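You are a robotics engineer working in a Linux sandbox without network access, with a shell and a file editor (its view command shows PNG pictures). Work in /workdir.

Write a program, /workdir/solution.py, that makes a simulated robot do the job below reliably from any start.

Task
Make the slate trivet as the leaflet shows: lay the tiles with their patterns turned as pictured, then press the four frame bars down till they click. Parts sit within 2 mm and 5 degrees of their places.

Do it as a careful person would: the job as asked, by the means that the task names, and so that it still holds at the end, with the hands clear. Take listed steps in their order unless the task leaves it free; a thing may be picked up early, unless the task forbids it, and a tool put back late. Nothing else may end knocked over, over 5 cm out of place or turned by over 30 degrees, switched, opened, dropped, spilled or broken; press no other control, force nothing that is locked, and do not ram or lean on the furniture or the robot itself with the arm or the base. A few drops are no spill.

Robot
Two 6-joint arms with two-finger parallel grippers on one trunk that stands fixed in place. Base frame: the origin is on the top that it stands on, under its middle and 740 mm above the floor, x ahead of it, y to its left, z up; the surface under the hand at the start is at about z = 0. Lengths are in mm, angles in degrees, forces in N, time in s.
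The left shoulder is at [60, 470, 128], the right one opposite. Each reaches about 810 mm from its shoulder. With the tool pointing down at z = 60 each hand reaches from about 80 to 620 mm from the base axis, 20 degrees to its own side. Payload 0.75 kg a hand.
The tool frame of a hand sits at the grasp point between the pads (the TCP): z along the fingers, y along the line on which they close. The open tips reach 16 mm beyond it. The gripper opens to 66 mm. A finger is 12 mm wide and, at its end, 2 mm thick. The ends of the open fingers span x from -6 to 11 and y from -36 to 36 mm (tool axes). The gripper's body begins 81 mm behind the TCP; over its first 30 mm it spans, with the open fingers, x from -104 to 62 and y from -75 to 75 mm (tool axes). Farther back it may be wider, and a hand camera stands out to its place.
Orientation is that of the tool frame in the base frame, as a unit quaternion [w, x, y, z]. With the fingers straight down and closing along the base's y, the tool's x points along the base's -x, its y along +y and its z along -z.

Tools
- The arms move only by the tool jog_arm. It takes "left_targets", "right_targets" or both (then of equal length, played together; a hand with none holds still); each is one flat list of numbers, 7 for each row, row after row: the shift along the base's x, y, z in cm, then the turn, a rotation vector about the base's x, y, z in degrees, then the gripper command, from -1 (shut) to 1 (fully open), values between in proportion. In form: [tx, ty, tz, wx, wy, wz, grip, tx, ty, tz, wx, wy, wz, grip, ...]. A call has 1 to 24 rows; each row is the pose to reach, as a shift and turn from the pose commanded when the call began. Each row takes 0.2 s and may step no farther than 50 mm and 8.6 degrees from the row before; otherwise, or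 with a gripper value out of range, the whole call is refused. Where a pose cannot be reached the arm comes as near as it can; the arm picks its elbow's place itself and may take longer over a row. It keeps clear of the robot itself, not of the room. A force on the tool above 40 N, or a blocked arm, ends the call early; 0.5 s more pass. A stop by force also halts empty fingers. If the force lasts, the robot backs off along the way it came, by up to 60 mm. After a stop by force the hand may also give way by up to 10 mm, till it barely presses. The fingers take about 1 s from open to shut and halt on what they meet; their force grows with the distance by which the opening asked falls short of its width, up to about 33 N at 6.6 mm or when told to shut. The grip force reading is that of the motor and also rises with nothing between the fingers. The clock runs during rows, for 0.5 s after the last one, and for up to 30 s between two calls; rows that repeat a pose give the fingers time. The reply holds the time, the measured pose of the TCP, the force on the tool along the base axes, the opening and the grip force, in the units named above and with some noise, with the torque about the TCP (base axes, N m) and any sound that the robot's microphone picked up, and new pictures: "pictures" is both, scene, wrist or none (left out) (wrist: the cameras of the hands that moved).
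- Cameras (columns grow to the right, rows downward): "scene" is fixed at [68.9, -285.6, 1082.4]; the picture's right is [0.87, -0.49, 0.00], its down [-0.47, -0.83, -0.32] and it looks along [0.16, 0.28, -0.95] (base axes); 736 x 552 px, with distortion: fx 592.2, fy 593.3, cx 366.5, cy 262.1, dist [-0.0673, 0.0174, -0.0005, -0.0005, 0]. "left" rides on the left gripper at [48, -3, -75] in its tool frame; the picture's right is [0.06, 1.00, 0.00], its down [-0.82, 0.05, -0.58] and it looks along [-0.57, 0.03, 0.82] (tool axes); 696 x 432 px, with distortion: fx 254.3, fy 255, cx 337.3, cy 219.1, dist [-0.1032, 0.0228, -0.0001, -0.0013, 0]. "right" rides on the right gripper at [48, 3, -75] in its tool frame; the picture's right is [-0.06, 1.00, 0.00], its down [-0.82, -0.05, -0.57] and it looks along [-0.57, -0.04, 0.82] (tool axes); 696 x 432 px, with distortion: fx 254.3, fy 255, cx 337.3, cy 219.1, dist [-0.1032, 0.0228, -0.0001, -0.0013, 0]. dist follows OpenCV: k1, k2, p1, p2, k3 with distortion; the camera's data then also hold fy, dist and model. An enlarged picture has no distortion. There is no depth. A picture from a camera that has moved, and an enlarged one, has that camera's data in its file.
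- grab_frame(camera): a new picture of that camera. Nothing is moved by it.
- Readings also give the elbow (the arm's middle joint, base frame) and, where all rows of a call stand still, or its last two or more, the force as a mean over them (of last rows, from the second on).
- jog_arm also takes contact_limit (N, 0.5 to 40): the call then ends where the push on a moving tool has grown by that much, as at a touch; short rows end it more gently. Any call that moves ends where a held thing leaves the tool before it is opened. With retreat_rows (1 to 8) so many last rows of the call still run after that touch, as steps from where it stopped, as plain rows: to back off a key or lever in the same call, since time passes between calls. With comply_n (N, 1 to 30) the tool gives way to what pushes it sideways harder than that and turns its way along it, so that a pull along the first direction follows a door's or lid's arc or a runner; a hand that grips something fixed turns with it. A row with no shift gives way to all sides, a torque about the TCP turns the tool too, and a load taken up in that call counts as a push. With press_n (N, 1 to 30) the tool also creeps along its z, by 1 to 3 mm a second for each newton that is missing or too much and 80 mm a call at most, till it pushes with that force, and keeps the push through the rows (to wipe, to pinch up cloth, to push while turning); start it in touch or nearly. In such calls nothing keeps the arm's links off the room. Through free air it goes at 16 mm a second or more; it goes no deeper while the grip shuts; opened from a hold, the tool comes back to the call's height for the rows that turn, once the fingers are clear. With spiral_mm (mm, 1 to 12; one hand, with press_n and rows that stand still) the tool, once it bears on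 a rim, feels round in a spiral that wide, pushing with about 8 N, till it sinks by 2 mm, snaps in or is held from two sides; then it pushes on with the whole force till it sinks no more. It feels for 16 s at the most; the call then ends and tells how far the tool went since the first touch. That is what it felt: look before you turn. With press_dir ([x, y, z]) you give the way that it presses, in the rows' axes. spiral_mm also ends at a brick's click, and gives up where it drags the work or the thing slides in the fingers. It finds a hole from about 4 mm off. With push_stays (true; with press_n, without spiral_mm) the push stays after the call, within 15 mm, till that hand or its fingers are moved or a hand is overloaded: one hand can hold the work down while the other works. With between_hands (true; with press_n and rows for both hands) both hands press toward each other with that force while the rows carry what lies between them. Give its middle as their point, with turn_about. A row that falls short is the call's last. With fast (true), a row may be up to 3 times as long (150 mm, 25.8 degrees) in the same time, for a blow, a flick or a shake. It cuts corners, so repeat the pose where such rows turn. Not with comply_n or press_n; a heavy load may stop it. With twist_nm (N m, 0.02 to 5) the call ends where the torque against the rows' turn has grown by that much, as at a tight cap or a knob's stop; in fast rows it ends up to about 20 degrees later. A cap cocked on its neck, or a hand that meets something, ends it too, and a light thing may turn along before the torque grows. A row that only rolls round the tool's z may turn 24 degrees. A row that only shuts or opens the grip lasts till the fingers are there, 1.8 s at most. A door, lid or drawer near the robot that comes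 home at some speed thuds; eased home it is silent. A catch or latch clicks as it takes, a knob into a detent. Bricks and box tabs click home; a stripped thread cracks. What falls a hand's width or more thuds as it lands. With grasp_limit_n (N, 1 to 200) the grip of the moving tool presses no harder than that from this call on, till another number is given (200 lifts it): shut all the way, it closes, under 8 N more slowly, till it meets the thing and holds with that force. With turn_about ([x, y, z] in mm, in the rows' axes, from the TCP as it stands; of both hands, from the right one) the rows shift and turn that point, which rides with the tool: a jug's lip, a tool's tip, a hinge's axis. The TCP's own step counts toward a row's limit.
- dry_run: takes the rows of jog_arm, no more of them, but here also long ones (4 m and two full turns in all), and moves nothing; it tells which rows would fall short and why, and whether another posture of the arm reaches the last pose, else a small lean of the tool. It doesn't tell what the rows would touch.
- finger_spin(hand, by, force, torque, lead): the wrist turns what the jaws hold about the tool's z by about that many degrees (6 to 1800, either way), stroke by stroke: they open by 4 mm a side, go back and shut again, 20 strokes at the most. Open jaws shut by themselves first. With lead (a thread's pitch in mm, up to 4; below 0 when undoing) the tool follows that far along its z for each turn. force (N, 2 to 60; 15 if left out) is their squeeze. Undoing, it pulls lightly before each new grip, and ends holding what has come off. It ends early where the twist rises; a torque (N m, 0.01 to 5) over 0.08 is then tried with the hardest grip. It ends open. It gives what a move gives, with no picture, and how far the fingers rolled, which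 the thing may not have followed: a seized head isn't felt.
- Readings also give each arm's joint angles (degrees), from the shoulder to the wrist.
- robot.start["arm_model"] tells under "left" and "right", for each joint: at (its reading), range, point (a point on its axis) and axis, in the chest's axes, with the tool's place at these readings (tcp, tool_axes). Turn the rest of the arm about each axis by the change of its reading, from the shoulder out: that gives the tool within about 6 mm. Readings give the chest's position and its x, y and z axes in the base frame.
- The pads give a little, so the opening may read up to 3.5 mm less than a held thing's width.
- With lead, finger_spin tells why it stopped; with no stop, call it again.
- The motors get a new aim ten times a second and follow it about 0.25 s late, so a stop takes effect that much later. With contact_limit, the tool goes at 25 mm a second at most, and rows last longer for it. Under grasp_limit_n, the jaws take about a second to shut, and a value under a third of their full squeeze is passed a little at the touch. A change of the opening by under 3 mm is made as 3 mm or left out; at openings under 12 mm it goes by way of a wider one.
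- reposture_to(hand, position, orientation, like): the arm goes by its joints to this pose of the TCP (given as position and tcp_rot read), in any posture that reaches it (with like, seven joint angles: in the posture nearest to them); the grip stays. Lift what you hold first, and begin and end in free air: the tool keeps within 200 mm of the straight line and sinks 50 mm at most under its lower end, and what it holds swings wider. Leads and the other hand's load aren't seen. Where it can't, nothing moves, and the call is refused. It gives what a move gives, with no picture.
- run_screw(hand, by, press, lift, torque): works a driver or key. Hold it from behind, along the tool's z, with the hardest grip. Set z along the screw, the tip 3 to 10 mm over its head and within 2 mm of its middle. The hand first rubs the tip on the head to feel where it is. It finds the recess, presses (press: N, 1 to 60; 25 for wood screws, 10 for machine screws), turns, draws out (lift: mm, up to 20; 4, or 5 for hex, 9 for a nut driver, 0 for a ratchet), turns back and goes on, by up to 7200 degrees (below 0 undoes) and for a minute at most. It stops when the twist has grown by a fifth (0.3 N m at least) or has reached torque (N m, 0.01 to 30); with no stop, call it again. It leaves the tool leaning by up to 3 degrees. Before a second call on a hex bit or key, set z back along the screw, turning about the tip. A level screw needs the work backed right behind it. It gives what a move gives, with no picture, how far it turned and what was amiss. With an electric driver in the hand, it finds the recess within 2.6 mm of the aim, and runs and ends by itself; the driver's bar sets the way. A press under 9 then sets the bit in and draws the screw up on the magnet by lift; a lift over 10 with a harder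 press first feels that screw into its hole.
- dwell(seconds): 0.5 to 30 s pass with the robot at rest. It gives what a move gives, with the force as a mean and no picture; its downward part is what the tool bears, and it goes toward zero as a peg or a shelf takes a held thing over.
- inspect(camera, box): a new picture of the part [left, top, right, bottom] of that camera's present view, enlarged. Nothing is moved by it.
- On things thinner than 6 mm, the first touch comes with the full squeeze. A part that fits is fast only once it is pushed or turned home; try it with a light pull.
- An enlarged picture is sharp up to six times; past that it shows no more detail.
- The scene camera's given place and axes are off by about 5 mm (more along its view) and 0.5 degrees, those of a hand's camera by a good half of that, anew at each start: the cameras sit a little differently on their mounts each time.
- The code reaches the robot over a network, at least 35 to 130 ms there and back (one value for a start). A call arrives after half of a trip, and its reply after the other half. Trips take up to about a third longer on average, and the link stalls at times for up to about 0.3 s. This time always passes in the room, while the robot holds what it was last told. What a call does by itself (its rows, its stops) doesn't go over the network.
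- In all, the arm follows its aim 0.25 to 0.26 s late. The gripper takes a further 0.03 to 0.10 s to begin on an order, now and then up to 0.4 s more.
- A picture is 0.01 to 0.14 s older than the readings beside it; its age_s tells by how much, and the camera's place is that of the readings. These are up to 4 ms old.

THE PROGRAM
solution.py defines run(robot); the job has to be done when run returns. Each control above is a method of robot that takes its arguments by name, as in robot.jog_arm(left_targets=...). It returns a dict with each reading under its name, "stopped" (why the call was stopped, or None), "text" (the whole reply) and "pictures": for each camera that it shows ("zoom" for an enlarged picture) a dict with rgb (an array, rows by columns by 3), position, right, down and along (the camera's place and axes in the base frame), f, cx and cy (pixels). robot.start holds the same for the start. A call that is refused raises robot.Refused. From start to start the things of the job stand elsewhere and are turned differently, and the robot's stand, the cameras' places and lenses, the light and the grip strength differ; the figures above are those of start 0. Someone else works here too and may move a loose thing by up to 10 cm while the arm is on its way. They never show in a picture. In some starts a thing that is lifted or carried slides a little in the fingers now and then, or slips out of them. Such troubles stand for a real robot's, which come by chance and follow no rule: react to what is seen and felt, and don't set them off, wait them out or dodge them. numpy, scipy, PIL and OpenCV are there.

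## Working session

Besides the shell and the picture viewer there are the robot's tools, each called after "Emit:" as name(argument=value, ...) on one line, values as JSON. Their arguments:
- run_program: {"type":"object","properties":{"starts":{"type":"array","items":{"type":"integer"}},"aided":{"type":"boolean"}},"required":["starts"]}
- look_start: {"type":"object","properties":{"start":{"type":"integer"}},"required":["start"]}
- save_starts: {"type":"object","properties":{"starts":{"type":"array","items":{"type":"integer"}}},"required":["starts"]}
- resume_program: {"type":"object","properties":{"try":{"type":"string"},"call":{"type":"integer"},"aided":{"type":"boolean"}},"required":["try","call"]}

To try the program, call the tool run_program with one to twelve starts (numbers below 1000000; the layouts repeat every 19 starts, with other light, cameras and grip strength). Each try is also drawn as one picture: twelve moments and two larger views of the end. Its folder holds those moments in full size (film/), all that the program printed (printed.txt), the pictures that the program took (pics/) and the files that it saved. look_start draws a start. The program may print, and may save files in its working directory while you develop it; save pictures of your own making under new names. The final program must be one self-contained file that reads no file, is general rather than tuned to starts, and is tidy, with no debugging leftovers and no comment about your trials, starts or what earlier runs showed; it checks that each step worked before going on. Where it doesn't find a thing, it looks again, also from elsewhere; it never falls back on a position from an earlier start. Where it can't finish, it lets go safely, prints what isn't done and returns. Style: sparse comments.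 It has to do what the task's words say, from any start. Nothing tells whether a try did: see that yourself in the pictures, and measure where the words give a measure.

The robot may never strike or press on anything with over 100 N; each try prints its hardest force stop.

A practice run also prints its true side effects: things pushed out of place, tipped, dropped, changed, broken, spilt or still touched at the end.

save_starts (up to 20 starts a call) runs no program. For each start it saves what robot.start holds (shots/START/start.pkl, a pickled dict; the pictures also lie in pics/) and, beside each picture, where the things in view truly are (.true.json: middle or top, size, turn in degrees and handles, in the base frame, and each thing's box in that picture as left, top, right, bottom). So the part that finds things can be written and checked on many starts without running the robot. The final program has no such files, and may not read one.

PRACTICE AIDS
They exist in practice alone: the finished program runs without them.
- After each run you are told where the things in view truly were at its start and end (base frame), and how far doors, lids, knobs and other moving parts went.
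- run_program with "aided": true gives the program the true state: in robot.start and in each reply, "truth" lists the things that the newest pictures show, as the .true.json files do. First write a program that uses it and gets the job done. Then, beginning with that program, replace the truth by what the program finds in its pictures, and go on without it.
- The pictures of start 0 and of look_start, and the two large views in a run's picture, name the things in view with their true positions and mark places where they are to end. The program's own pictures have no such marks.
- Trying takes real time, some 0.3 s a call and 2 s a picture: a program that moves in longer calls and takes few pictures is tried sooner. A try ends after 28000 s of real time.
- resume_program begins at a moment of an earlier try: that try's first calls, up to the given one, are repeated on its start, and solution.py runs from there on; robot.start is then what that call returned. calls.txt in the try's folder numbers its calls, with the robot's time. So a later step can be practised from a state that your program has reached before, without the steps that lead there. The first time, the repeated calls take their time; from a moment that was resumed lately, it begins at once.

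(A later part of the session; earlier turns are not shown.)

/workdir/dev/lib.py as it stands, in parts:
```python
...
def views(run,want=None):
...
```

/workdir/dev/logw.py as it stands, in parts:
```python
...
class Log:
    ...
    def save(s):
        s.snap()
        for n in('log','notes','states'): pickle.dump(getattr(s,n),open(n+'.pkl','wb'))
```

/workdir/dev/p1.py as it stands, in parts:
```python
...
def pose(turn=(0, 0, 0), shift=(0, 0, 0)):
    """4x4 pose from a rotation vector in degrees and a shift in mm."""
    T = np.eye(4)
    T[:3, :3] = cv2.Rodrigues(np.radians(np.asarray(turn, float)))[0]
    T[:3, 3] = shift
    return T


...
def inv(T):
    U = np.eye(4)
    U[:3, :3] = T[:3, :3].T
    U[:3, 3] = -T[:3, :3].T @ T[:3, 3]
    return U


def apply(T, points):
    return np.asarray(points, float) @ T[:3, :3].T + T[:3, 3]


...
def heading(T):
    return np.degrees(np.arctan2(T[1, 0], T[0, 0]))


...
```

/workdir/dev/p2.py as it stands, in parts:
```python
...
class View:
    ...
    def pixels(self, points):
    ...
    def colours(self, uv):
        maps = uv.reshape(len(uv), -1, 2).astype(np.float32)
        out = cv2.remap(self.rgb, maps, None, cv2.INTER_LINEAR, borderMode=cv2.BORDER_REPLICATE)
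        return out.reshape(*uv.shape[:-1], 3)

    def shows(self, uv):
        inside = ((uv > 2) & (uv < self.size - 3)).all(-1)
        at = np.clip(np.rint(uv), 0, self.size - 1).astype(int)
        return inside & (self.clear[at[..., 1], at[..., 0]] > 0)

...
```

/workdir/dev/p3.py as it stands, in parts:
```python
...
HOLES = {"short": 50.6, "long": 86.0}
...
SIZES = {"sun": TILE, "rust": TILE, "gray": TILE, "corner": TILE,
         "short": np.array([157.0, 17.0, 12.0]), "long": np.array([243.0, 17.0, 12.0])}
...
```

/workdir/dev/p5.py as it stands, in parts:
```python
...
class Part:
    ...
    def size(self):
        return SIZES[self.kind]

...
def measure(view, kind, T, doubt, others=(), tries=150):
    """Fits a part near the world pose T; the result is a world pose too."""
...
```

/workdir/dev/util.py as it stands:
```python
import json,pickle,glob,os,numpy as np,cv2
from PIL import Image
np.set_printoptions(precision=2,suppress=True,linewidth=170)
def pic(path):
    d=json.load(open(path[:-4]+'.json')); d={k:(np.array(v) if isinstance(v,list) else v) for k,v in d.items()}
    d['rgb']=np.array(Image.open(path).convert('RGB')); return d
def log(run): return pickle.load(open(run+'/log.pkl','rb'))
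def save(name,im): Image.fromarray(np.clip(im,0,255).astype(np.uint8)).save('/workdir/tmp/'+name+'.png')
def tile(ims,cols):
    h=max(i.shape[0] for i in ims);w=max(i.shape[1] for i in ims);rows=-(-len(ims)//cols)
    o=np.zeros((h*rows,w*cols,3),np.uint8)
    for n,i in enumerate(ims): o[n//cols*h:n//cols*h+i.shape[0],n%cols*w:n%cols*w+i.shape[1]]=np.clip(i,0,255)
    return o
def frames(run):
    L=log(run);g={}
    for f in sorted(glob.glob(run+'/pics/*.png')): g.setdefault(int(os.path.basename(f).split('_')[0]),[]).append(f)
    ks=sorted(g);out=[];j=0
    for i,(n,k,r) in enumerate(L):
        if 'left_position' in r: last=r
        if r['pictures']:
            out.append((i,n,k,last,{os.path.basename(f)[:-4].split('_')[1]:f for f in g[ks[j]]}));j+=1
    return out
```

View /workdir/tmp/a.png

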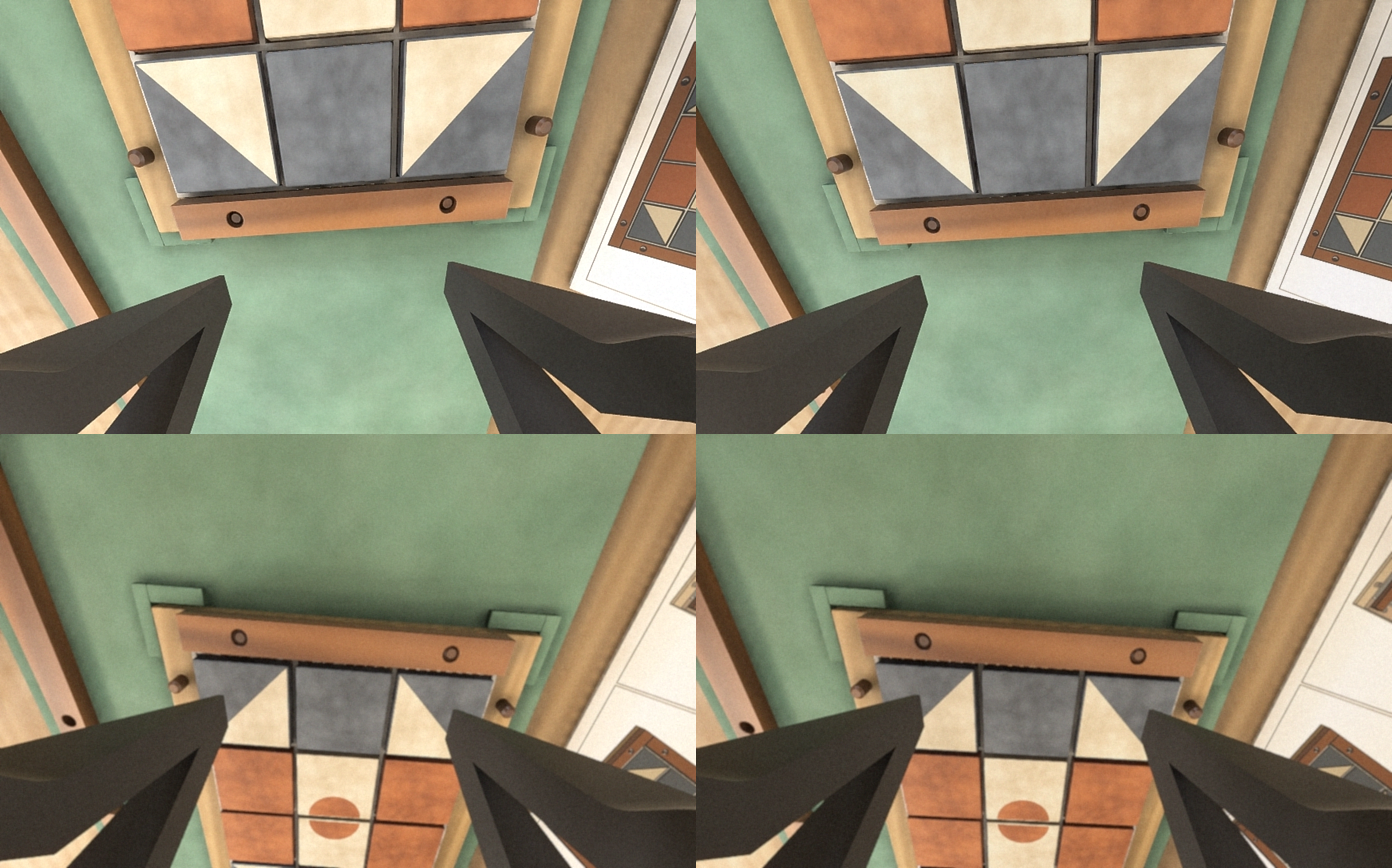

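View /workdir/tmp/b.png

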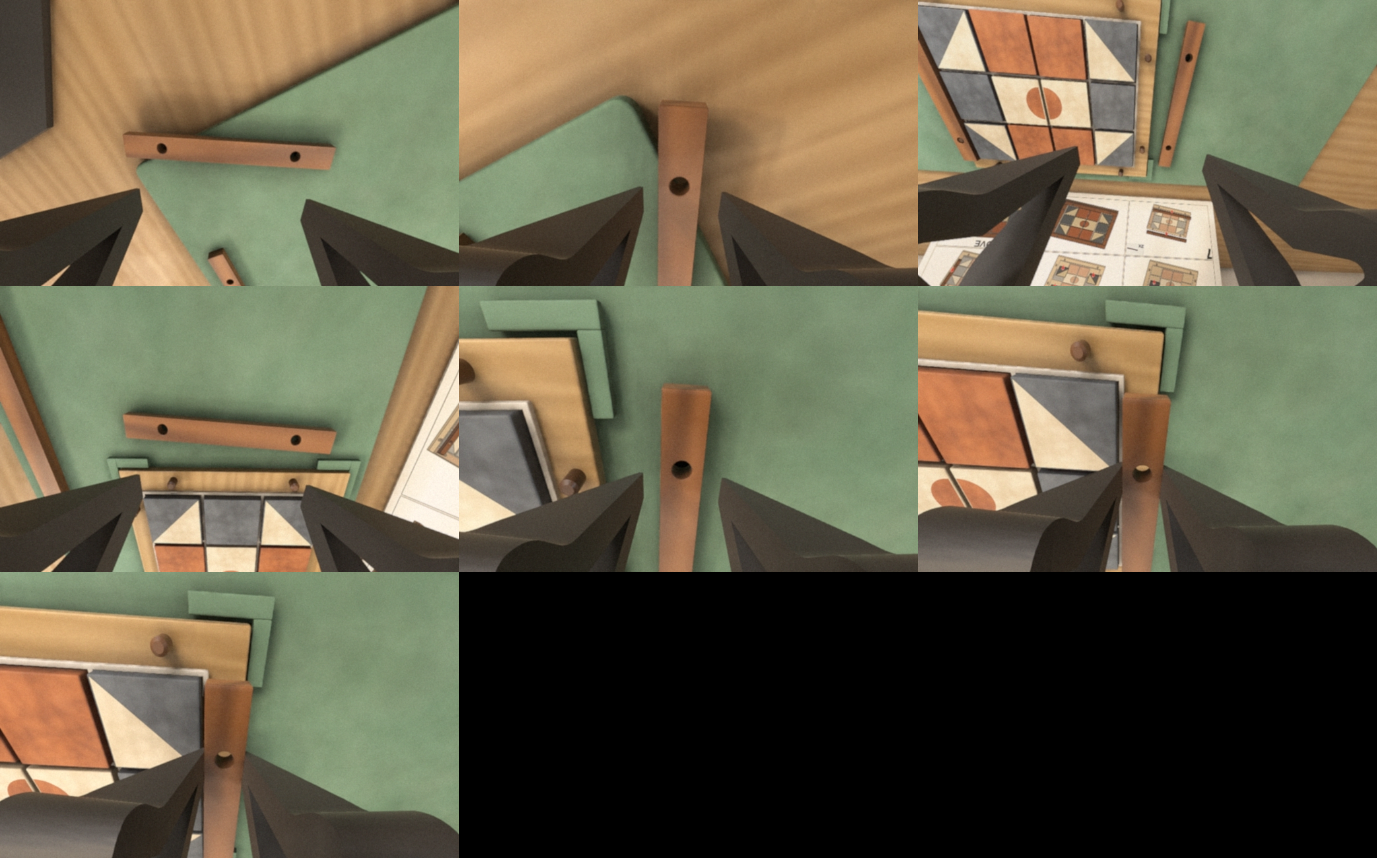

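```bash
cd /workdir; ls shots | head -3; python3 - <<'E'
import json,glob
f=sorted(glob.glob('shots/0/pics/*scene.true.json'))[0]
d=json.load(open(f))
print(type(d))
for t in (d if isinstance(d,list) else d.get('things',d)):
    s=json.dumps(t)
    if 'bar' in s or 'corner' in s[:40]: print(s[:500])
E
cat dev/res.py; cat dev/p6.py; cat dev/x1.py
```

```text
0
1
10
<class 'dict'>
{"name": "corner tile", "centre": [373.0, 180.0, 17.0], "size": [48.0, 48.0, 10.0], "yaw": 2.0, "tilt": 0, "foot_top_z": [12.0, 22.0], "box": [366, 162, 398, 193]}
{"name": "corner tile", "centre": [396.0, -187.0, 17.0], "size": [48.0, 48.0, 10.0], "yaw": 114.0, "tilt": 0, "foot_top_z": [12.0, 22.0], "box": [495, 323, 510, 342]}
{"name": "corner tile", "centre": [467.0, -371.0, 15.0], "size": [48.0, 48.0, 10.0], "yaw": 74.0, "tilt": 21, "foot_top_z": [0.0, 30.0], "box": [564, 383, 595, 416]}
{"name": "corner tile", "centre": [373.0, 262.0, 17.0], "size": [48.0, 48.0, 10.0], "yaw": -86.0, "tilt": 0, "foot_top_z": [12.0, 22.0], "box": [346, 132, 377, 161]}
{"name": "long frame bar", "centre": [212.0, 289.0, 18.0], "size": [243.0, 17.0, 12.0], "yaw": -94.0, "tilt": 0, "foot_top_z": [12.0, 24.0], "box": [260, 120, 314, 223]}
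{"name": "long frame bar", "centre": [223.0, -140.0, 18.0], "size": [243.0, 17.0, 12.0], "yaw": -90.0, "tilt": 0, "foot_top_z": [12.0, 24.0], "box": [361, 293, 436, 416]}
{"name": "short frame bar", "centre": [487.0, 363.0, 18.0], "size": [17.0, 157.0, 12.0], "yaw": -116.0, "tilt": 0, "foot_top_z": [12.0, 24.0], "box": [390, 81, 424, 92]}
{"name": "short frame bar", "centre": [333.0, -419.0, 13.0], "size": [17.0, 157.0, 12.0], "yaw": 32.0, "tilt": 6, "foot_top_z": [0.0, 26.0], "box": [490, 435, 576, 490]}
import sys,glob,pickle,base64
d='/workdir/runs/'+sys.argv[1];s=pickle.load(open(d+'/states.pkl','rb'))[int(sys.argv[2])]
open('/workdir/dev/R.py','w').write(f'\nRESUME_CALL={sys.argv[2]}\nRESUME={base64.b64encode(pickle.dumps(s))!r}\n');print(d)


# ---------------------------------------------------------------- planning

def box_distance(points, T, size):
    beyond = abs(apply(inv(T), points)) - np.asarray(size) / 2
    return length(np.maximum(beyond, 0)) + np.minimum(beyond.max(-1), 0)


def filled(low, high, step):
    axes = [np.linspace(a, b, int((b - a) / step) + 2) for a, b in zip(low, high)]
    return np.array(list(itertools.product(*axes)))


GRIPPER = np.vstack([filled((-60, -75, 97), (108, 75, 130), 26), filled((-80, -25, 78), (-40, 25, 130), 30),
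                     filled((-60, -50, 160), (115, 50, 200), 45)])


def hand_points(opening):
    finger = [(x, y, z) for z in (0, 3, 6, 10, 15, 22, 32, 44, 57)
              for x in (-6 - 0.21 * z, 0, 6 + 0.26 * z) for y in (0.05 * z, 2 + 0.415 * z)]
    finger = np.vstack([finger, KNUCKLE]) + Y * opening / 2
    return np.vstack([finger, finger * (1, -1, 1), GRIPPER])


def clearance(points, robot, parts):
    """How far the points stay from the furniture, the robot, the base and these parts."""
    own = apply(inv(robot), points)
    x, y, z = points.T
    mat = shifted(*MAT.mean(0), TABLE_TOP), (*(MAT[1] - MAT[0]), 2 * (MAT_TOP - TABLE_TOP))
    pegs = length(points[:, None, :2] - PEG_FEET[:, :2]).min(1) - PEG_RADIUS
    gaps = [z - TABLE_TOP, box_distance(points, *mat), np.maximum(pegs, z - PEG_TOP),
            box_distance(points, shifted(z=MAT_TOP), (*(BASE + 16), -2 * MAT_TOP)),
            length(own[:, :2]) - np.where(own[:, 2] < 80, 58, 36),
            length(abs(own[:, :2]) - (60, 470)) - np.where(own[:, 2] < 25, 115, 90),
            np.maximum.reduce([0.87 * (132 + 0.55 * z - x), abs(y) - 226, z - 290])]
    return min(gap.min() for gap in gaps + [box_distance(points, *part.box()) for part in parts])


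def resting(part):
    """The part's pose, raised to where it does not sink into the mat or the table."""
    points = apply(part.T, filled(-part.size / 2, part.size / 2, 12))
    on_mat = ((points[:, :2] > MAT[0] + 8) & (points[:, :2] < MAT[1] - 8)).all(1)
    return shifted(z=max(0, (np.where(on_mat, MAT_TOP, TABLE_TOP) - points[:, 2]).max() - 0.5)) @ part.T


class Place:
    """Where a part belongs, and the turns about the vertical with which it looks the same."""

    def __init__(self, kind, x, y, yaw, turns):
        self.kind, self.part, self.checked = kind, None, False
        self.T = pose(Z * yaw, (x, y, SIZES[kind][2] / 2))
        self.poses = [self.T @ pose(Z * turn) for turn in range(0, 360, 360 // turns)]

    def nearest(self, T):
        return min(self.poses, key=lambda P: abs(wrap(heading(P) - heading(T))))

    def has_about(self, part):
        """Whether the part lies so nearly in place that fingertips can slide it there."""
        turn, shift = gap(self.nearest(part.T), part.T)
        return part.kind == self.kind and length(turn) < 25 and length(shift[:2]) < 20

    def distance(self, part):
        return box_distance(apply(self.T, filled(-SIZES[self.kind] / 2, SIZES[self.kind] / 2, 9)), *part.box()).min()


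def leaflet():
    """The places, in the order of the leaflet's steps."""
    return ([Place("sun", 0, s * PITCH / 2, -90 * s, 1) for s in (-1, 1)]
            + [Place("rust", a * PITCH, b * PITCH / 2, 0, 4) for a, b in SIGNS]
            + [Place("gray", 0, s * 1.5 * PITCH, 0, 4) for s in (-1, 1)]
            + [Place("corner", a * PITCH, b * 1.5 * PITCH, np.degrees(np.arctan2(-b, -a)) - 45, 1)
               for a, b in SIGNS]
            + [Place("short", 0, s * PEGS["short"][1], 0, 2) for s in (-1, 1)]
            + [Place("long", s * PEGS["long"][0], 0, 90, 2) for s in (-1, 1)])


def grasps(part):
    """(cost, hand pose in the part's frame) for each way to hold it."""
    height, upright = part.size[2], np.eye(4)
    if part.on_its_side():
        height, upright = part.size[1], pose(X * -90 * np.sign(part.T[2, 1]))
    if part.kind in HOLES:
        hole, end = HOLES[part.kind], part.size[0] / 2
        offsets = [(0, 3 - hole), (0, 3 + hole), (1, 0), (1, hole / 2), (1, -hole / 2), (6, end - 11), (6, 11 - end)]
        yaws, steepest, depth = (0, 180), 30, 6.0
    else:
        offsets = [(0, 0), (0.6, -6), (0.6, 6)]
        yaws, steepest, depth = (0, 90, 180, 270), 50, 5.0
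    return [(cost + (pitch / 13) ** 2 + 0.2 * (pitch < 0),
             upright @ pose(Z * yaw) @ pose(Y * pitch, (offset, 0, height / 2 - depth + abs(pitch) / 20)))
            for yaw in yaws for cost, offset in offsets for pitch in range(-steepest, steepest + 1, 10)]


def setting_down(part, spot, grasp):
    """The pose in which to let the part go at a spot: tipped, where the hand would lean too far."""
    if part.on_its_side():
        T = spot @ pose(X * 44 * np.sign(part.T[2, 1]))
    else:
        T = spot @ pose(unit(np.cross(grasp[:3, 2], Z)) * max(0, lean(grasp) - 30))
    return shifted(z=MAT_TOP - apply(T, CORNERS * part.size)[:, 2].min()) @ T


def strain(arm, T):
    """What it costs to work at T with this arm: little in a bent posture, infinite out of reach."""
    key = tuple(np.round(T[:3] * (300, 300, 300, 1)).ravel())
    if key not in arm.strains:
        q, above = arm.solve(T), arm.solve(shifted(z=32) @ T)
        forearm = np.linspace(arm.pivots[1], apply(inv(arm.placed()) @ T, 100 * Z), 20)
        arm.strains[key] = np.inf if q is None or above is None or length(forearm[:, :2]).min() < 95 else (
            (max(0, 56 - above[2]) / 12) ** 2 + (max(0, abs(q[5]) - 150) / 10) ** 2)
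    return arm.strains[key]


def carrying_height(part, grasp):
    """High enough for the far end of a part that sags in the fingers."""
    return 36 + 0.15 * (part.size[0] / 2 + abs(grasp[0, 3])) * (part.kind in HOLES)


def route(arm, start, T, points, parts, height):
    """Joints from start up to a height, across and down to T, clear of everything; or None."""
    def raised(P, q=None):
        for z in np.linspace(height, 22 + (height - 36) / 2, 4):
            joints = arm.solve(shifted(z=max(0, z - P[2, 3])) @ P, q)
            if joints is not None:
                return joints
        return None

    end, first, last = arm.solve(T), raised(arm.hand(start), start), raised(T)
    if end is None or last is None:
        return None
    first = start if first is None else first

    def room(q):
        return clearance(apply(arm.hand(q), points), arm.placed(), parts)

    least = min(2, room(first) - 1)
    detours = [[]]
    for x, y, z in ((-50, 170, height), (-100, 60, height), (-110, 280, height), (-70, 220, 130)):
        turned = [arm.hand(first), arm.hand(last)]
        for P in turned:
            P[:3, 3] = x, arm.sign * y, z
        detours.append([arm.solve(P) for P in turned])
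    for detour in detours:
        if any(q is None for q in detour):
            continue
        stops = [first, *detour, last]
        across = [q for a, b in zip(stops, stops[1:]) for q in arm.line(a, b)]
        if all(room(q) > least for q in across):
            return arm.line(start, first, 12) + across + arm.line(last, end, 15)
    return None

def grasps(part):
    hole=HOLES[part.kind]
    return [((pitch/13)**2, pose(Z*yaw)@pose(Y*pitch,(o,0,abs(pitch)/20))) for yaw in (0,180) for o in (3-hole,hole+3) for pitch in (-10,0,10)]
def trial(j,part,place,N):
    for _ in range(4):
        plan=next(filter(j.passable,[p for p in j.options(part) if p.place is place]))
        if not j.pick(plan): continue
        arm,target=plan.arm,plan.target
        try: j.travel(arm,shifted(z=34)@target@inv(j.in_hand));break
        except Trouble as e: print(e);j.busy=part;j.recover()
    span = 2 * HOLES[place.kind]
    holes = np.array([X, -X]) * span / 2 - Z * part.size[2] / 2
    hole = holes[abs(apply(j.in_hand, holes)[:, 0] + 10).argmin()]
    peg, base = apply(target, hole), np.eye(4)
    tipped = np.degrees(9 / span) * unit(np.cross(Z, peg - target[:3, 3]))
    radial = unit((peg - arm.shoulder()) * (X + Y));tang=np.cross(Z,radial)
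    def hand_at(shift, turn=tipped): return base @ about(peg, turn, shift) @ target @ inv(j.in_hand)
    def off(): return apply(inv(base) @ arm.hand() @ j.in_hand, hole) - peg
    def f(): o=off();return f'({o@radial:.1f} {o@tang:.1f} {o[2]:.1f} {arm.force[2]:.0f}N)'
    rng=np.random.default_rng(0)
    print(part.kind,arm.side,place.T[:2,3])
    for n in range(N):
        arm.go(hand_at(25*Z),3,step=8)
        base=j.aim_held(arm,WIDE);e=np.r_[rng.normal(size=2)*1.2,0];s=f'{n%4} {apply(j.in_hand,hole)} '
        arm.push(hand_at(20*Z+e))
        for h in (16.5,13.5): arm.ease(hand_at(h*Z+e))
        s+=f()
        if n%4==0:
            arm.push(hand_at(6.5*Z+e),steps=4);s+=' > '+f()
            for r0,r1 in ((2,3.5),(3.5,5)):
                if off()[2]<7.5: break
                a=np.radians(np.arange(16)*60.);r=np.linspace(r0,r1,16)
                way=[arm.goal(hand_at(5.5*Z+e+k*(radial*np.cos(b)+tang*np.sin(b)))) for b,k in zip(a,r)]+[arm.goal(hand_at(5.5*Z+e))]
                arm.follow(way,touching=True);s+=' ~ '+f()
        else:
            r=j.robot.jog_arm(**{arm.side+'_targets':[0,0,0,0,0,0,arm.grip/33-1]*6},press_n=2,spiral_mm=4)
            q0=arm.q;arm.read(r);arm.aim=arm.aim+arm.q-q0
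            if r['stopped']: arm.aim, arm.slack, arm.bias = arm.q, np.zeros(6), np.zeros(6)
            s+=' S '+f()+str(r['stopped'])[24:90]+' '+str(r['time_s'])+('' if r['stopped'] else r['text'][-250:])
        j.check_hold(arm,arm.look(WIDE));s+=' = '+f()
        print(s);arm.relax()
        arm.go(shifted(z=14)@arm.hand(),6,step=5)
    j.free_hand()
def experiment(j):
    p=[p for p in j.parts if p.kind=='short' and p.T[0,3]<-100][0];p.kind='long';p.T=pose(Z*0,(-170,274.5,-4))
    for part,place in ((p,j.places[15]),([p for p in j.parts if p.kind=='short' and p.T[1,3]<-100][0],j.places[12])):
        if not j.attempt(trial,j,part,place,16): j.recover()
```

```bash
cd /workdir; cat dev/p5.py
```

```text
# ---------------------------------------------------------------- finding things

def spot_base(view):
    """The wooden base amid the green mat, in the frame of the view's pose; None if unseen."""
    xs, ys = np.arange(0, 660, 3.0), np.arange(-450, 450, 3.0)
    rgb, seen = view.flat(xs, ys, -TABLE_TOP)
    green = (rgb[..., 1] - rgb[..., 0]) / (rgb[..., 1] + rgb[..., 0] + 20)
    green = (np.clip((green - 0.02) / 0.07, -1, 1) * seen).astype(np.float32)
    grid = np.stack([*np.meshgrid(*[np.arange(-60, 61) * 3.0] * 2, indexing="ij"), np.zeros((121, 121))], -1)
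    best, place = 0.6, None
    for yaw in range(-12, 13, 3):
        beyond = (abs(apply(pose(-Z * yaw), grid)[..., :2]) - BASE / 2).max(-1)
        ring, rim = (beyond > 0) & (beyond < 20), (beyond < 0) & (beyond > -20)
        score = cv2.filter2D(green, -1, (ring / ring.sum() - rim / rim.sum()).astype(np.float32))
        i, j = np.unravel_index(score.argmax(), score.shape)
        if score[i, j] > best:
            best, place = score[i, j], pose(Z * yaw, (xs[i], ys[j], -TABLE_TOP))
    return place


class Part:
    """A tile or a bar. A sun's half disc lies at its +x, a corner's cream at its +x +y."""

    def __init__(self, kind, T, score=0.0):
        self.kind, self.T, self.score = kind, T, score
        self.place, self.nudged = None, False

    @property
    def size(self):
        return SIZES[self.kind]

    def box(self):
        return self.T, self.size

    def on_its_side(self):
        return self.kind in HOLES and abs(self.T[2, 1]) > abs(self.T[2, 2])

    def width(self, in_hand):
        return abs(np.round(in_hand[1, :3])) @ self.size


def tones(rgb):
    """Redness, yellowness and lightness."""
    log = np.log(rgb + 8)
    return np.stack([log[..., 0] - log[..., 1], log[..., 1] - log[..., 2], log.mean(-1)], -1)


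def read_pattern(view, T):
    """The kind of the tile at T, and T turned to match its pattern; None if it is no tile."""
    x, y = (a.ravel() for a in np.meshgrid(*[np.linspace(-20, 20, 17)] * 2))
    best, result = 1.0, None
    for quarter in range(4):
        turned = T @ pose(Z * 90 * quarter)
        uv = view.pixels(apply(inv(view.pose) @ turned, np.stack([x, y, 0 * x + TILE[2] / 2], 1)))
        tone, seen = tones(view.colours(uv)), view.shows(uv)
        disc = np.hypot(x - 23, y)
        for kind, one, other, channel, least in (("corner", x + y > 4, x + y < -4, 2, 0.25),
                                                 ("sun", disc < 12, disc > 21, 0, 0.16)):
            one, other = tone[one & seen], tone[other & seen]
            if len(one) < 8 or len(other) < 8:
                continue
            contrast = (np.percentile(one[:, channel], 15) - np.percentile(other[:, channel], 85)) / least
            if contrast > best and abs(np.median(other[:, 0]) - 0.02) < 0.17:
                best, result = contrast, (kind, turned)
    if result or seen.sum() < 60:
        return result
    low, high = np.percentile(tone[seen], (8, 92), axis=0)
    if low[0] > 0.26 or low[0] > max(0.15, high[1]):
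        return "rust", T
    if low[0] > -0.16 and high[0] < 0.13 and high[1] < 0.07 and high[2] - low[2] < 0.5 and low[2] > 3.9:
        return "gray", T
    return None


def recognise(view, kind, T):
    """What the colours say of a part fitted at T: its kind and pose, or None."""
    if kind not in HOLES:
        return read_pattern(view, T)
    if (abs(T[:2, 3]) < BASE / 2 + 5).all():  # the base's pale rim and its pegs have a bar's edges
        spine = apply(T, np.linspace(-X, X, 25) * HOLES[kind]) + Z * SIZES[kind][2] / 2
        uv = view.pixels(apply(inv(view.pose), spine))
        tone = tones(view.colours(uv))[view.shows(uv)]
        if T[2, 3] < 1 or T[2, 3] < 12 and len(tone) and np.median(tone[:, 0] - tone[:, 1] / 2) < 0.085:
            return None
    return kind, T


def measure(view, kind, T, doubt, others=(), tries=150):
    """Fits a part near the world pose T; the result is a world pose too."""
    into = inv(view.pose)
    found = fit(view, into @ T, lambda eye: part_edges(kind, eye), doubt,
                boxes=[(into @ other.T, other.size) for other in others], tries=tries)
    found.T = view.pose @ found.T
    return found


def off_the_mat(xy):
    return np.r_[xy - np.clip(xy, MAT[0] + 14, MAT[1] - 14), 0]


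def resting_poses(kind, xy, yaw):
    """The ways in which a part seen at xy may lie: flat, on its side, or over the mat's edge."""
    size, flat, outside = SIZES[kind], pose(Z * yaw, (*xy, 0)), off_the_mat(xy)
    floors = [MAT_TOP] * int(length(outside) < 26) + [TABLE_TOP] * int(length(outside) > 16)
    if (abs(xy) < BASE / 2 + 10).all():
        floors = [0.0, TILE[2]]
    poses = [shifted(z=z + size[2] / 2) @ flat for z in floors]
    if kind in HOLES:
        poses += [shifted(z=z + size[1] / 2) @ flat @ pose(X * 90) for z in floors]
    if 0 < length(outside) < (85 if kind in HOLES else 50):
        hinge = unit(np.cross(Z, outside))
        turns = [hinge * 14, hinge * 26]
        if kind in HOLES:
            along, across = flat[:3, 0], flat[:3, 1]
            turns = [across * np.sign(across @ hinge) * a + along * np.sign(along @ hinge) * b
                     for a, b in ((7, 0), (4, 14), (2, 30))]
        poses += [about((*xy, MAT_TOP + 2), turn) @ shifted(z=MAT_TOP + 2) @ flat for turn in turns]
    return poses


def bar_guesses(xy, yaw, seen):
    """The bars of which a red streak of the length seen may be a piece."""
    guesses = []
    for kind in HOLES:
        rest = (SIZES[kind][0] - seen) / 2
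        if rest > -20:
            guesses += [(kind, xy + along * pose(Z * yaw)[:2, 0], yaw) for along in ((-rest, rest) if rest > 9 else (0,))]
    return guesses


def identify(view, guesses, others=(), spread=4.0):
    """The part that the view shows, given guesses (kind, xy, yaw) at it; or None."""
    best = None
    for kind, xy, yaw in guesses:
        doubt = (8, 3, 2, spread * 1.5, spread, spread) if kind in HOLES else (5, 5, 6, spread, spread, 3)
        for T in resting_poses(kind, xy, yaw):
            found = measure(view, kind, T, doubt, others)
            found = measure(view, kind, found.T, np.multiply(doubt, 0.5), others, 40)
            named, score = recognise(view, kind, found.T), found.score * found.support ** 3
            if named and found.support > 0.7 and found.pieces > 14 and TABLE_TOP - 4 < found.T[2, 3] < 35:
                if best is None or score > best.score:
                    best = Part(*named, score)
    if best and best.kind in PATTERNS:
        best.T = measure(view, best.kind, best.T, (3, 3, 2, 1.5, 1.5, 4), others, 40).T
    # A bar clicks only the right way up; one that has rolled off the mat has its top facing outward.
    if best and best.T[:3, 2] @ (off_the_mat(best.T[:2, 3]) if best.on_its_side() else Z) < 0:
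        best.T = best.T @ pose(X * 180)
    return best


def off_limits(points, robot):
    """Where, on the table, the leaflet and the robot's own feet stand."""
    own = apply(inv(robot), points)[..., :2]
    return ((length(own) < 58) | (length(abs(own) - (60, 470)) < 112) | (own[..., 0] < 20)
            | (abs(own[..., 1]) > 580) | (points[..., 0] > 230)
            | (points[..., 0] > 146) & (abs(points[..., 1]) < 225))


def typical(tone, expected, within):
    near = tone[abs(tone[:, 0] - expected[0]) < within, :2]
    return np.median(near, 0) if len(near) > 300 else np.asarray(expected)


def proposals(views, robot, known=()):
    """Where colours that are neither mat nor wood hint at parts: a list of guesses for each."""
    step, level = 1.5, -4.0
    xs, ys = np.arange(-400, 240, step), np.arange(-660, 660, step)
    grid = np.stack([*np.meshgrid(xs, ys, indexing="ij"), np.full((len(xs), len(ys)), level)], -1)
    free = ~off_limits(grid, robot)
    on_mat = ((grid[..., :2] > MAT[0]) & (grid[..., :2] < MAT[1])).all(-1)
    green = (cv2.erode(on_mat.astype(np.uint8), np.ones((17, 17))) > 0) & (abs(grid[..., :2]) > BASE / 2 + 14).any(-1)
    best = np.full(free.shape, 0.55)
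    odd, red = np.zeros((2, *free.shape), np.uint8)
    for view in views:
        rgb, seen = view.flat(xs, ys, level)
        tone = tones(rgb)
        wood = typical(tone[~on_mat & free & seen], (0.19, 0.32), 0.1)
        mat = typical(tone[green & seen], wood - (0.37, 0.14), 0.1)
        redness, yellowness = tone[..., 0] - wood[0], tone[..., 1] - wood[1]
        reddish = (redness > 0) & (redness - 0.5 * yellowness > 0.075) | green & (redness > -0.04)
        pale = (tone[..., 0] > mat[0] + 0.075) & (green | (redness + 0.5 * yellowness < -0.14))
        steep = -unit(grid - view.pose[:3, 3])[..., 2] * (seen & free)
        use = steep > best
        best[use], red[use], odd[use] = steep[use], reddish[use], (reddish | pale)[use]
    for part in known:
        outline = (apply(part.T, CORNERS * (part.size + 3))[:, 1::-1] - (ys[0], xs[0])) / step
        for mask in (odd, red):
            cv2.fillConvexPoly(mask, cv2.convexHull(np.rint(outline).astype(np.int32)), 0)

    def disc(diameter):
        return cv2.getStructuringElement(cv2.MORPH_ELLIPSE, (int(diameter / step) | 1,) * 2)

    def world(column, row):
        return np.array([xs[0] + row * step, ys[0] + column * step])

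    odd = cv2.morphologyEx(cv2.morphologyEx(odd, cv2.MORPH_CLOSE, disc(4)), cv2.MORPH_OPEN, disc(8))
    filled = cv2.filter2D(odd.astype(np.float32), -1, disc(56) / disc(56).sum())
    filled *= cv2.filter2D(odd.astype(np.float32), -1, disc(34) / disc(34).sum()) > 0.85
    smooth = cv2.GaussianBlur(odd.astype(np.float32), (0, 0), 2)
    slope = cv2.Sobel(smooth, -1, 0, 1) + 1j * cv2.Sobel(smooth, -1, 1, 0)
    hints, thin = [], red & odd
    while filled.max() > 0.55 and len(hints) < 30:
        row, column = np.unravel_index(filled.argmax(), filled.shape)
        near = slope[max(row - 22, 0):row + 23, max(column - 22, 0):column + 23]
        hints.append([("rust", world(column, row), np.degrees(np.angle((near ** 4).sum())) / 4)])
        cv2.circle(filled, (int(column), int(row)), int(38 / step), 0, -1)
    thin &= 1 - cv2.dilate(cv2.morphologyEx(odd, cv2.MORPH_OPEN, disc(36)), disc(18))
    thin = cv2.morphologyEx(thin, cv2.MORPH_CLOSE, disc(12))
    for contour in cv2.findContours(thin, cv2.RETR_EXTERNAL, cv2.CHAIN_APPROX_NONE)[0]:
        middle, (a, b), angle = cv2.minAreaRect(contour)
        reach, yaw = max(a, b) * step, 90 - angle if a > b else -angle
        if reach > 90:
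            hints.append(bar_guesses(world(*middle), yaw, min(reach, SIZES["long"][0])))
        elif 24 < reach < 44:  # the half disc of a sun whose cream looks like the table
            hints += [[("rust", world(*middle) + s * 14.5 * pose(Z * yaw)[:2, 1], yaw)] for s in (-1, 1)]
    proposals.dbg = (odd, thin, best)  # DEV
    return hints


def parts_in(views, robot, known=()):
    """All parts, besides the known ones, that these views show."""
    parts = []
    for guesses in proposals(views, robot, known):
        outline = np.vstack([apply(pose(Z * yaw, (*xy, -4)), CORNERS * SIZES[kind] * scale)
                             for kind, xy, yaw in guesses for scale in (0.4, 0.8, 1.2)])

        def worth(view):
            share = view.shows(view.pixels(apply(inv(view.pose), outline))).mean()
            return share and 4 * share + unit(view.pose[:3, 3] - outline.mean(0))[2]

        for view in sorted(filter(worth, views), key=worth, reverse=True)[:2]:
            part = identify(view, guesses, known)
            if part and all(length(part.T[:3, 3] - other.T[:3, 3]) > 9 for other in [*parts, *known]):
                parts.append(part)
            if part:
                break
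    return parts


def part_on_trivet(view, kind, known):
    """A part of this kind that lies astray on the trivet, where colours tell little; or None."""
    model, yaws = (kind, range(0, 180, 15)) if kind in HOLES else ("rust", range(0, 90, 18))
    fits = [measure(view, model, pose(Z * yaw, (x, y, 13)), (5, 5, 5, 6, 6, 4), tries=24)
            for x, y, yaw in itertools.product(range(-100, 101, 20), range(-120, 121, 20), yaws)]
    fits = [found for found in fits if all(length(found.T[:3, 3] - other.T[:3, 3]) > 7 for other in known)]
    for found in sorted(fits, key=lambda found: -found.score)[:8]:
        part = identify(view, [(model, found.T[:2, 3], heading(found.T))], known, 2.0)
        if part and part.kind == kind and all(length(part.T[:3, 3] - other.T[:3, 3]) > 7 for other in known):
            return part
    return None
```

```bash
cd /workdir; cat dev/lib.py dev/state.py; cat dev/p2.py | sed -n 1,75p
```

```text
from util import *
for f in ('p1','p2','p3','p4','p5','p6','p7','state'):
    if os.path.exists(f'/workdir/dev/{f}.py'): exec(compile(open(f'/workdir/dev/{f}.py').read(),f+'.py','exec'))
def show(v,f,rgb=None):
    a=np.clip(v.rgb,0,255).astype(np.uint8).copy() if rgb is None else rgb
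    if not hasattr(f,'dbg'): return a
    pieces,near=f.dbg[0],f.dbg[6]
    for uv,n in zip(v.pixels(apply(f.T,pieces[:,:3])),near):
        cv2.circle(a,(int(uv[0]*16),int(uv[1]*16)),20,(0,0,255) if n>.15 else (255,0,0),-1,cv2.LINE_AA,4)
    return a
class Fake:
    def __init__(s,i): s.start=pickle.load(open(f'/workdir/shots/{i}/start.pkl','rb'))
def truth(i):
    t={}
    for f in glob.glob(f'/workdir/shots/{i%19}/pics/*.true.json'):
        for a in json.load(open(f))['things']: t[(a['name'],tuple(a['centre']))]=a
    return list(t.values())
def views(run,want=None):
    run=run if os.path.isdir(run) else glob.glob(f'/workdir/runs/{int(run):03d}_*')[0]
    F={f[0]:f for f in frames(run)};out=[]
    for n in pickle.load(open(run+'/notes.pkl','rb')):
        if not isinstance(n,dict) or 'index' not in n: continue
        tag=n['tag'][0] if isinstance(n['tag'],tuple) else n['tag']
        if want and tag not in want: continue
        f=F[n['index']];v=View(pic(list(f[4].values())[0]));v.pose=n['pose'];v.q=n['q'];v.n=n;v.file=list(f[4].values())[0]
        for g in finger_shapes(n['opening']): v.cover(apply(inv(n['eye']),g),0.012*v.focal[0])
        out.append(v)
    return out
def half(a,k=2): return cv2.resize(np.clip(a,0,255).astype(np.uint8),None,fx=1/k,fy=1/k,interpolation=cv2.INTER_AREA)
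NAMES={'corner tile':'corner','rust tile':'rust','gray tile':'gray','half sun tile':'sun','long frame bar':'long','short frame bar':'short'}
def say(*a): print(*a)
def tag(t): pass
import pickle,copy
def get_state(j):
    ix=lambda L,x: next((i for i,y in enumerate(L) if y is x),None)
    return copy.deepcopy(dict(arms=[{k:v for k,v in a.__dict__.items() if k not in('robot','strains')} for a in j.arms],
      parts=[dict({k:v for k,v in p.__dict__.items() if k not in("place","size")},place=ix(j.places,p.place)) for p in j.parts],
      checked=[p.checked for p in j.places],active=ix(j.arms,j.active),held=ix(j.parts,j.held),in_hand=j.in_hand,
      rest={k:v for k,v in j.__dict__.items() if k not in('robot','arms','parts','places','active','held','in_hand','set_up','survey','busy')}))
def set_state(s,robot,fresh=None):
    j=Job.__new__(Job);j.robot=robot;j.places=leaflet();j.arms=[];j.parts=[]
    for d in s['arms']:
        a=Arm.__new__(Arm);a.__dict__.update(d);a.robot=robot;a.strains={};a.__dict__.setdefault('sounds',Counter());a.rest=shifted(270,a.sign*430,220);j.arms.append(a)
    for d in s['parts']:
        p=Part(d['kind'],d['T']);p.__dict__.update({k:v for k,v in d.items() if k!='size'})
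        if d['place'] is not None: p.place=j.places[d['place']];p.place.part=p
        j.parts.append(p)
    for p,c in zip(j.places,s.get('checked',[False]*16)): p.checked=c
    j.active=None if s['active'] is None else j.arms[s['active']]
    j.held=None if s['held'] is None else j.parts[s['held']];j.in_hand=s['in_hand'];j.busy,j.failed,j.surveys,j.setbacks,j.clicks=None,[],0,Counter(),0;j.__dict__.update(s['rest'])
    return j

# ---------------------------------------------------------------- edge fitting

class View:
    """One picture with its lens; `given` is the camera's pose as the robot reports it."""

    def __init__(self, picture):
        self.rgb = cv2.GaussianBlur(picture["rgb"].astype(np.float32), (0, 0), 0.7)
        self.size = np.array(self.rgb.shape[1::-1])
        self.focal = np.array([picture["f"], picture.get("fy", picture["f"])])
        self.centre = np.array([picture["cx"], picture["cy"]])
        self.dist = picture.get("dist")
        self.given = frame([picture[k] for k in ("right", "down", "along")], picture["position"])
        self.pose, self.q = self.given, None
        self.clear = np.ones(self.rgb.shape[:2], np.uint8)

    def pixels(self, points):
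        xy = np.clip(points[..., :2] / np.maximum(points[..., 2:], 1.0), -20, 20)
        if self.dist is not None:
            k1, k2, p1, p2, k3 = self.dist
            x, y = xy[..., 0], xy[..., 1]
            r = x * x + y * y
            g = 1 + r * (k1 + r * (k2 + r * k3))
            xy = np.stack([x * g + 2 * p1 * x * y + p2 * (r + 2 * x * x),
                           y * g + 2 * p2 * x * y + p1 * (r + 2 * y * y)], -1)
        return np.clip(xy * self.focal + self.centre, -2e4, 2e4)

    def colours(self, uv):
        maps = uv.reshape(len(uv), -1, 2).astype(np.float32)
        out = cv2.remap(self.rgb, maps, None, cv2.INTER_LINEAR, borderMode=cv2.BORDER_REPLICATE)
        return out.reshape(*uv.shape[:-1], 3)

    def shows(self, uv):
        inside = ((uv > 2) & (uv < self.size - 3)).all(-1)
        at = np.clip(np.rint(uv), 0, self.size - 1).astype(int)
        return inside & (self.clear[at[..., 1], at[..., 0]] > 0)

    def cover(self, points, margin):
        """Marks the outline of these points (camera frame), grown by margin px, as hidden."""
        hull = cv2.convexHull(np.rint(self.pixels(points)).astype(np.int32))
        cv2.fillConvexPoly(self.clear, hull, 0)
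        cv2.polylines(self.clear, [hull], True, 0, max(1, int(2 * margin)))

    def flat(self, xs, ys, z):
        """The plane at height z as seen from above: its colours, and where it shows."""
        grid = np.stack([*np.meshgrid(xs, ys, indexing="ij"), np.full((len(xs), len(ys)), z)], -1)
        points = apply(inv(self.pose), grid)
        uv = self.pixels(points)
        return self.colours(uv), self.shows(uv) & (points[..., 2] > 0.4 * length(points))


ANY, DARK, LIGHT = np.zeros(3), np.full(3, -0.58), np.full(3, 0.58)
WHITE, WOOD = np.array([0.0, 0.35, 0.94]), np.array([0.9, -0.3, -0.3])


def edge(a, b, outward, step, colour=ANY, weight=1.0, plain=False):
    """Short pieces of the line a-b, with the colour's step inward and whether the inside is plain."""
    a, b = np.asarray(a, float), np.asarray(b, float)
    n = max(1, int(round(length(b - a) / step)))
    middles = a + (np.arange(n)[:, None] + 0.5) / n * (b - a)
    rest = np.r_[0.45 * (b - a) / n, outward, colour, weight, plain]
    return np.hstack([middles, np.tile(rest, (n, 1))])


def unhidden(points, boxes):
    """Which points the camera sees past the boxes, each given as (pose, size) in its frame."""
    seen = np.ones(len(points), bool)
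    for T, size in boxes:
        start = inv(T)[:3, 3]
        ray = apply(inv(T), points - 0.5 * unit(points)) - start
        ray[abs(ray) < 1e-9] = 1e-9
        half = size / 2 + 0.6 * (X + Y)
        a, b = (-half - start) / ray, (half - start) / ray
        near, far = np.minimum(a, b).max(1), np.maximum(a, b).min(1)
        seen &= ~((near < far) & (near < 1) & (far > 0))
```

```bash
cd /workdir/dev; cat > tx.py <<'E'
from lib import *
import sys
rows=[]
for run in sys.argv[1:]:
    run='/workdir/runs/'+run
    S=pickle.load(open(run+'/states.pkl','rb'))
    for v in views(run,('pick','check')):
        i=v.n['index']
        if i not in S or v.size[0]<600: continue
        st=S[i]
        for k,p in enumerate(st['parts']):
            if p['kind'] in HOLES:
                T=p['T'];c=apply(inv(v.pose),T[:3,3]);uv=v.pixels(c[None])
                e=v.pixels(apply(inv(v.pose)@T,np.array([X,-X])*SIZES[p['kind']][0]/2))
                if c[2]>0 and v.shows(e).all() and abs(uv[0,0]-v.size[0]/2)<70 and v.pose[2,3]>140 and abs(e[0,1]-e[1,1])<150:
                    f=measure(v,p['kind'],T,(3,2,2,3,3,3))
                    if f.support<0.8: continue
                    L=SIZES[p['kind']][0]/2
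                    g=np.stack([*np.meshgrid(np.arange(-L+1,L-1,.3),np.arange(-7,7,.3)),],-1);g=np.dstack([g,np.full(g.shape[:2],6)])
                    rgb=v.colours(v.pixels(apply(inv(v.pose)@f.T,g)));lg=np.log(rgb+8);lg-=np.median(lg,(0,1))
                    im=np.clip(128+lg*700,0,255).astype(np.uint8);im=cv2.copyMakeBorder(im,0,4,0,810-im.shape[1],cv2.BORDER_CONSTANT)
                    im=np.hstack([im,np.zeros((im.shape[0],200,3),np.uint8)])
                    cv2.putText(im,f'{run[-2:]} c{i} p{k} {heading(f.T):.0f}',(815,30),0,.55,(255,255,255))
                    rows.append(im)
print(len(rows))
save('a',np.vstack(rows[:26]))
E
python3 tx.py 020_start24 020_start33
```

```text
33
```

View /workdir/tmp/a.png

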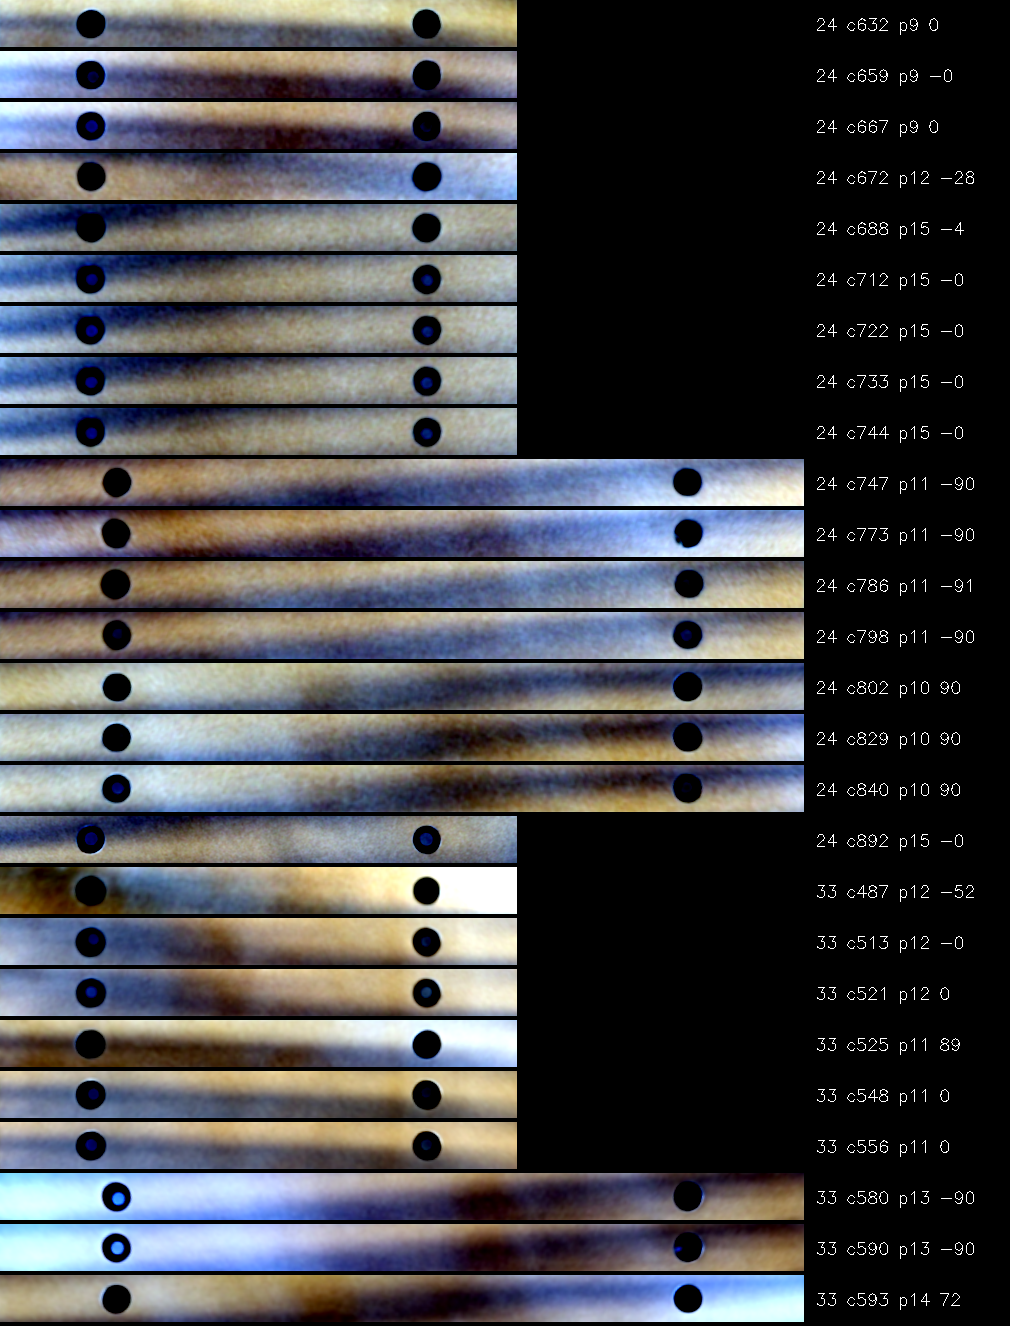

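```bash
cd /workdir; grep -h "TAKE \(short\|long\)" runs/01[4-9]*/say.txt runs/020*/say.txt | awk '{for(i=1;i<=NF;i++) if($i=="grasp") print $(i-1), $NF}' | sort -n | uniq -c | tail -22; grep -l "TAKE \(short\|long\).*False" runs/*/say.txt; for d in runs/01[45]* runs/020*; do n=$(sed -n '/TAKE short/,$p' $d/say.txt | grep -c "left the tool"); echo -n "$d:$n "; done; echo; grep -h "found again \(short\|long\)" runs/01[45]*/say.txt runs/020*/say.txt
```

```text
     19 1 True
     27 2 True
     10 3 True
      9 4 True
      2 5 True
      2 7 True
      5 8 True
      1 9 True
      3 10 True
      3 11 True
      2 12 True
      1 13 False
      1 15 True
      1 17 True
      1 24 True
      1 26 True
      2 42 True
      1 79 False
      2 87 False
      1 89 False
      1 90 False
      2 91 False
runs/015_start20/say.txt
runs/015_start25/say.txt
runs/015_start31/say.txt
runs/015_start32/say.txt
runs/017_start32/say.txt
runs/020_start27/say.txt
runs/020_start35/say.txt
runs/020_start51/say.txt
runs/014_start0:0 runs/014_start1:0 runs/014_start2:0 runs/014_start3:0 runs/015_start19:0 runs/015_start20:0 runs/015_start21:0 runs/015_start25:0 runs/015_start26:0 runs/015_start30:0 runs/015_start31:0 runs/015_start32:2 runs/020_start22:0 runs/020_start23:0 runs/020_start24:1 runs/020_start27:0 runs/020_start28:0 runs/020_start29:0 runs/020_start33:1 runs/020_start34:0 runs/020_start35:0 runs/020_start36:0 runs/020_start37:1 runs/020_start51:0 
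[614] found again long [-170.06  290.18   -5.9 ] [ 0.03 -0.18] 2 60
[619] found again long [-168.97  290.09   -6.06] [ 0.89 -0.28] 9 63
[662] found again short [   1.05 -106.17   11.52] [1.05 8.23] 26 49
[519] found again short [ 55.12 468.11 -16.55] [32.48 82.84] 2 57
[564] found again short [ 15.67 191.1   -3.7 ] [ 7.28 51.88] 1 69
[636] found again long [85.37 -3.44  6.17] [0.86 1.28] 9 43
[641] found again long [83.88  2.63  7.23] [-2.16  4.02] 13 49
[655] found again long [85.31 -1.88  5.93] [-1.98 -1.8 ] 7 38
[660] found again long [85.27 -3.07  6.19] [-0.03 -1.19] 8 40
[665] found again long [85.02 -2.69  5.89] [-0.9   2.26] 6 43
[670] found again long [85.4  -1.49  1.39] [0.38 1.2 ] 11 58
[720] found again long [-152.71  212.23   -4.93] [-5.9  46.25] 1 71
[667] found again long [-281.69 -113.41  -15.32] [-84.61  38.63] 2 43
[685] found again short [ -2.21 151.83  -3.77] [-0.69 38.45] 2 50
[749] found again long [-91.31  -0.71  17.7 ] [-2.86 -0.71] 79 13
[771] found again long [-175.33  290.47   -4.55] [-0.96 -0.27] 4 59
[605] found again long [-206.54 -206.45   -5.89] [-0.29 -2.56] 4 58
[648] found again long [-31.37 178.52  -4.8 ] [-1.38 -1.42] 2 57
[1066] found again short [  86.59 -326.81   -3.05] [-4.98  0.99] 2 53sed: can't read runs/014_start0/say.txt: No such file or directory
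sed: can't read runs/014_start1/say.txt: No such file or directory
sed: can't read runs/014_start2/say.txt: No such file or directory
sed: can't read runs/014_start3/say.txt: No such file or directory
```

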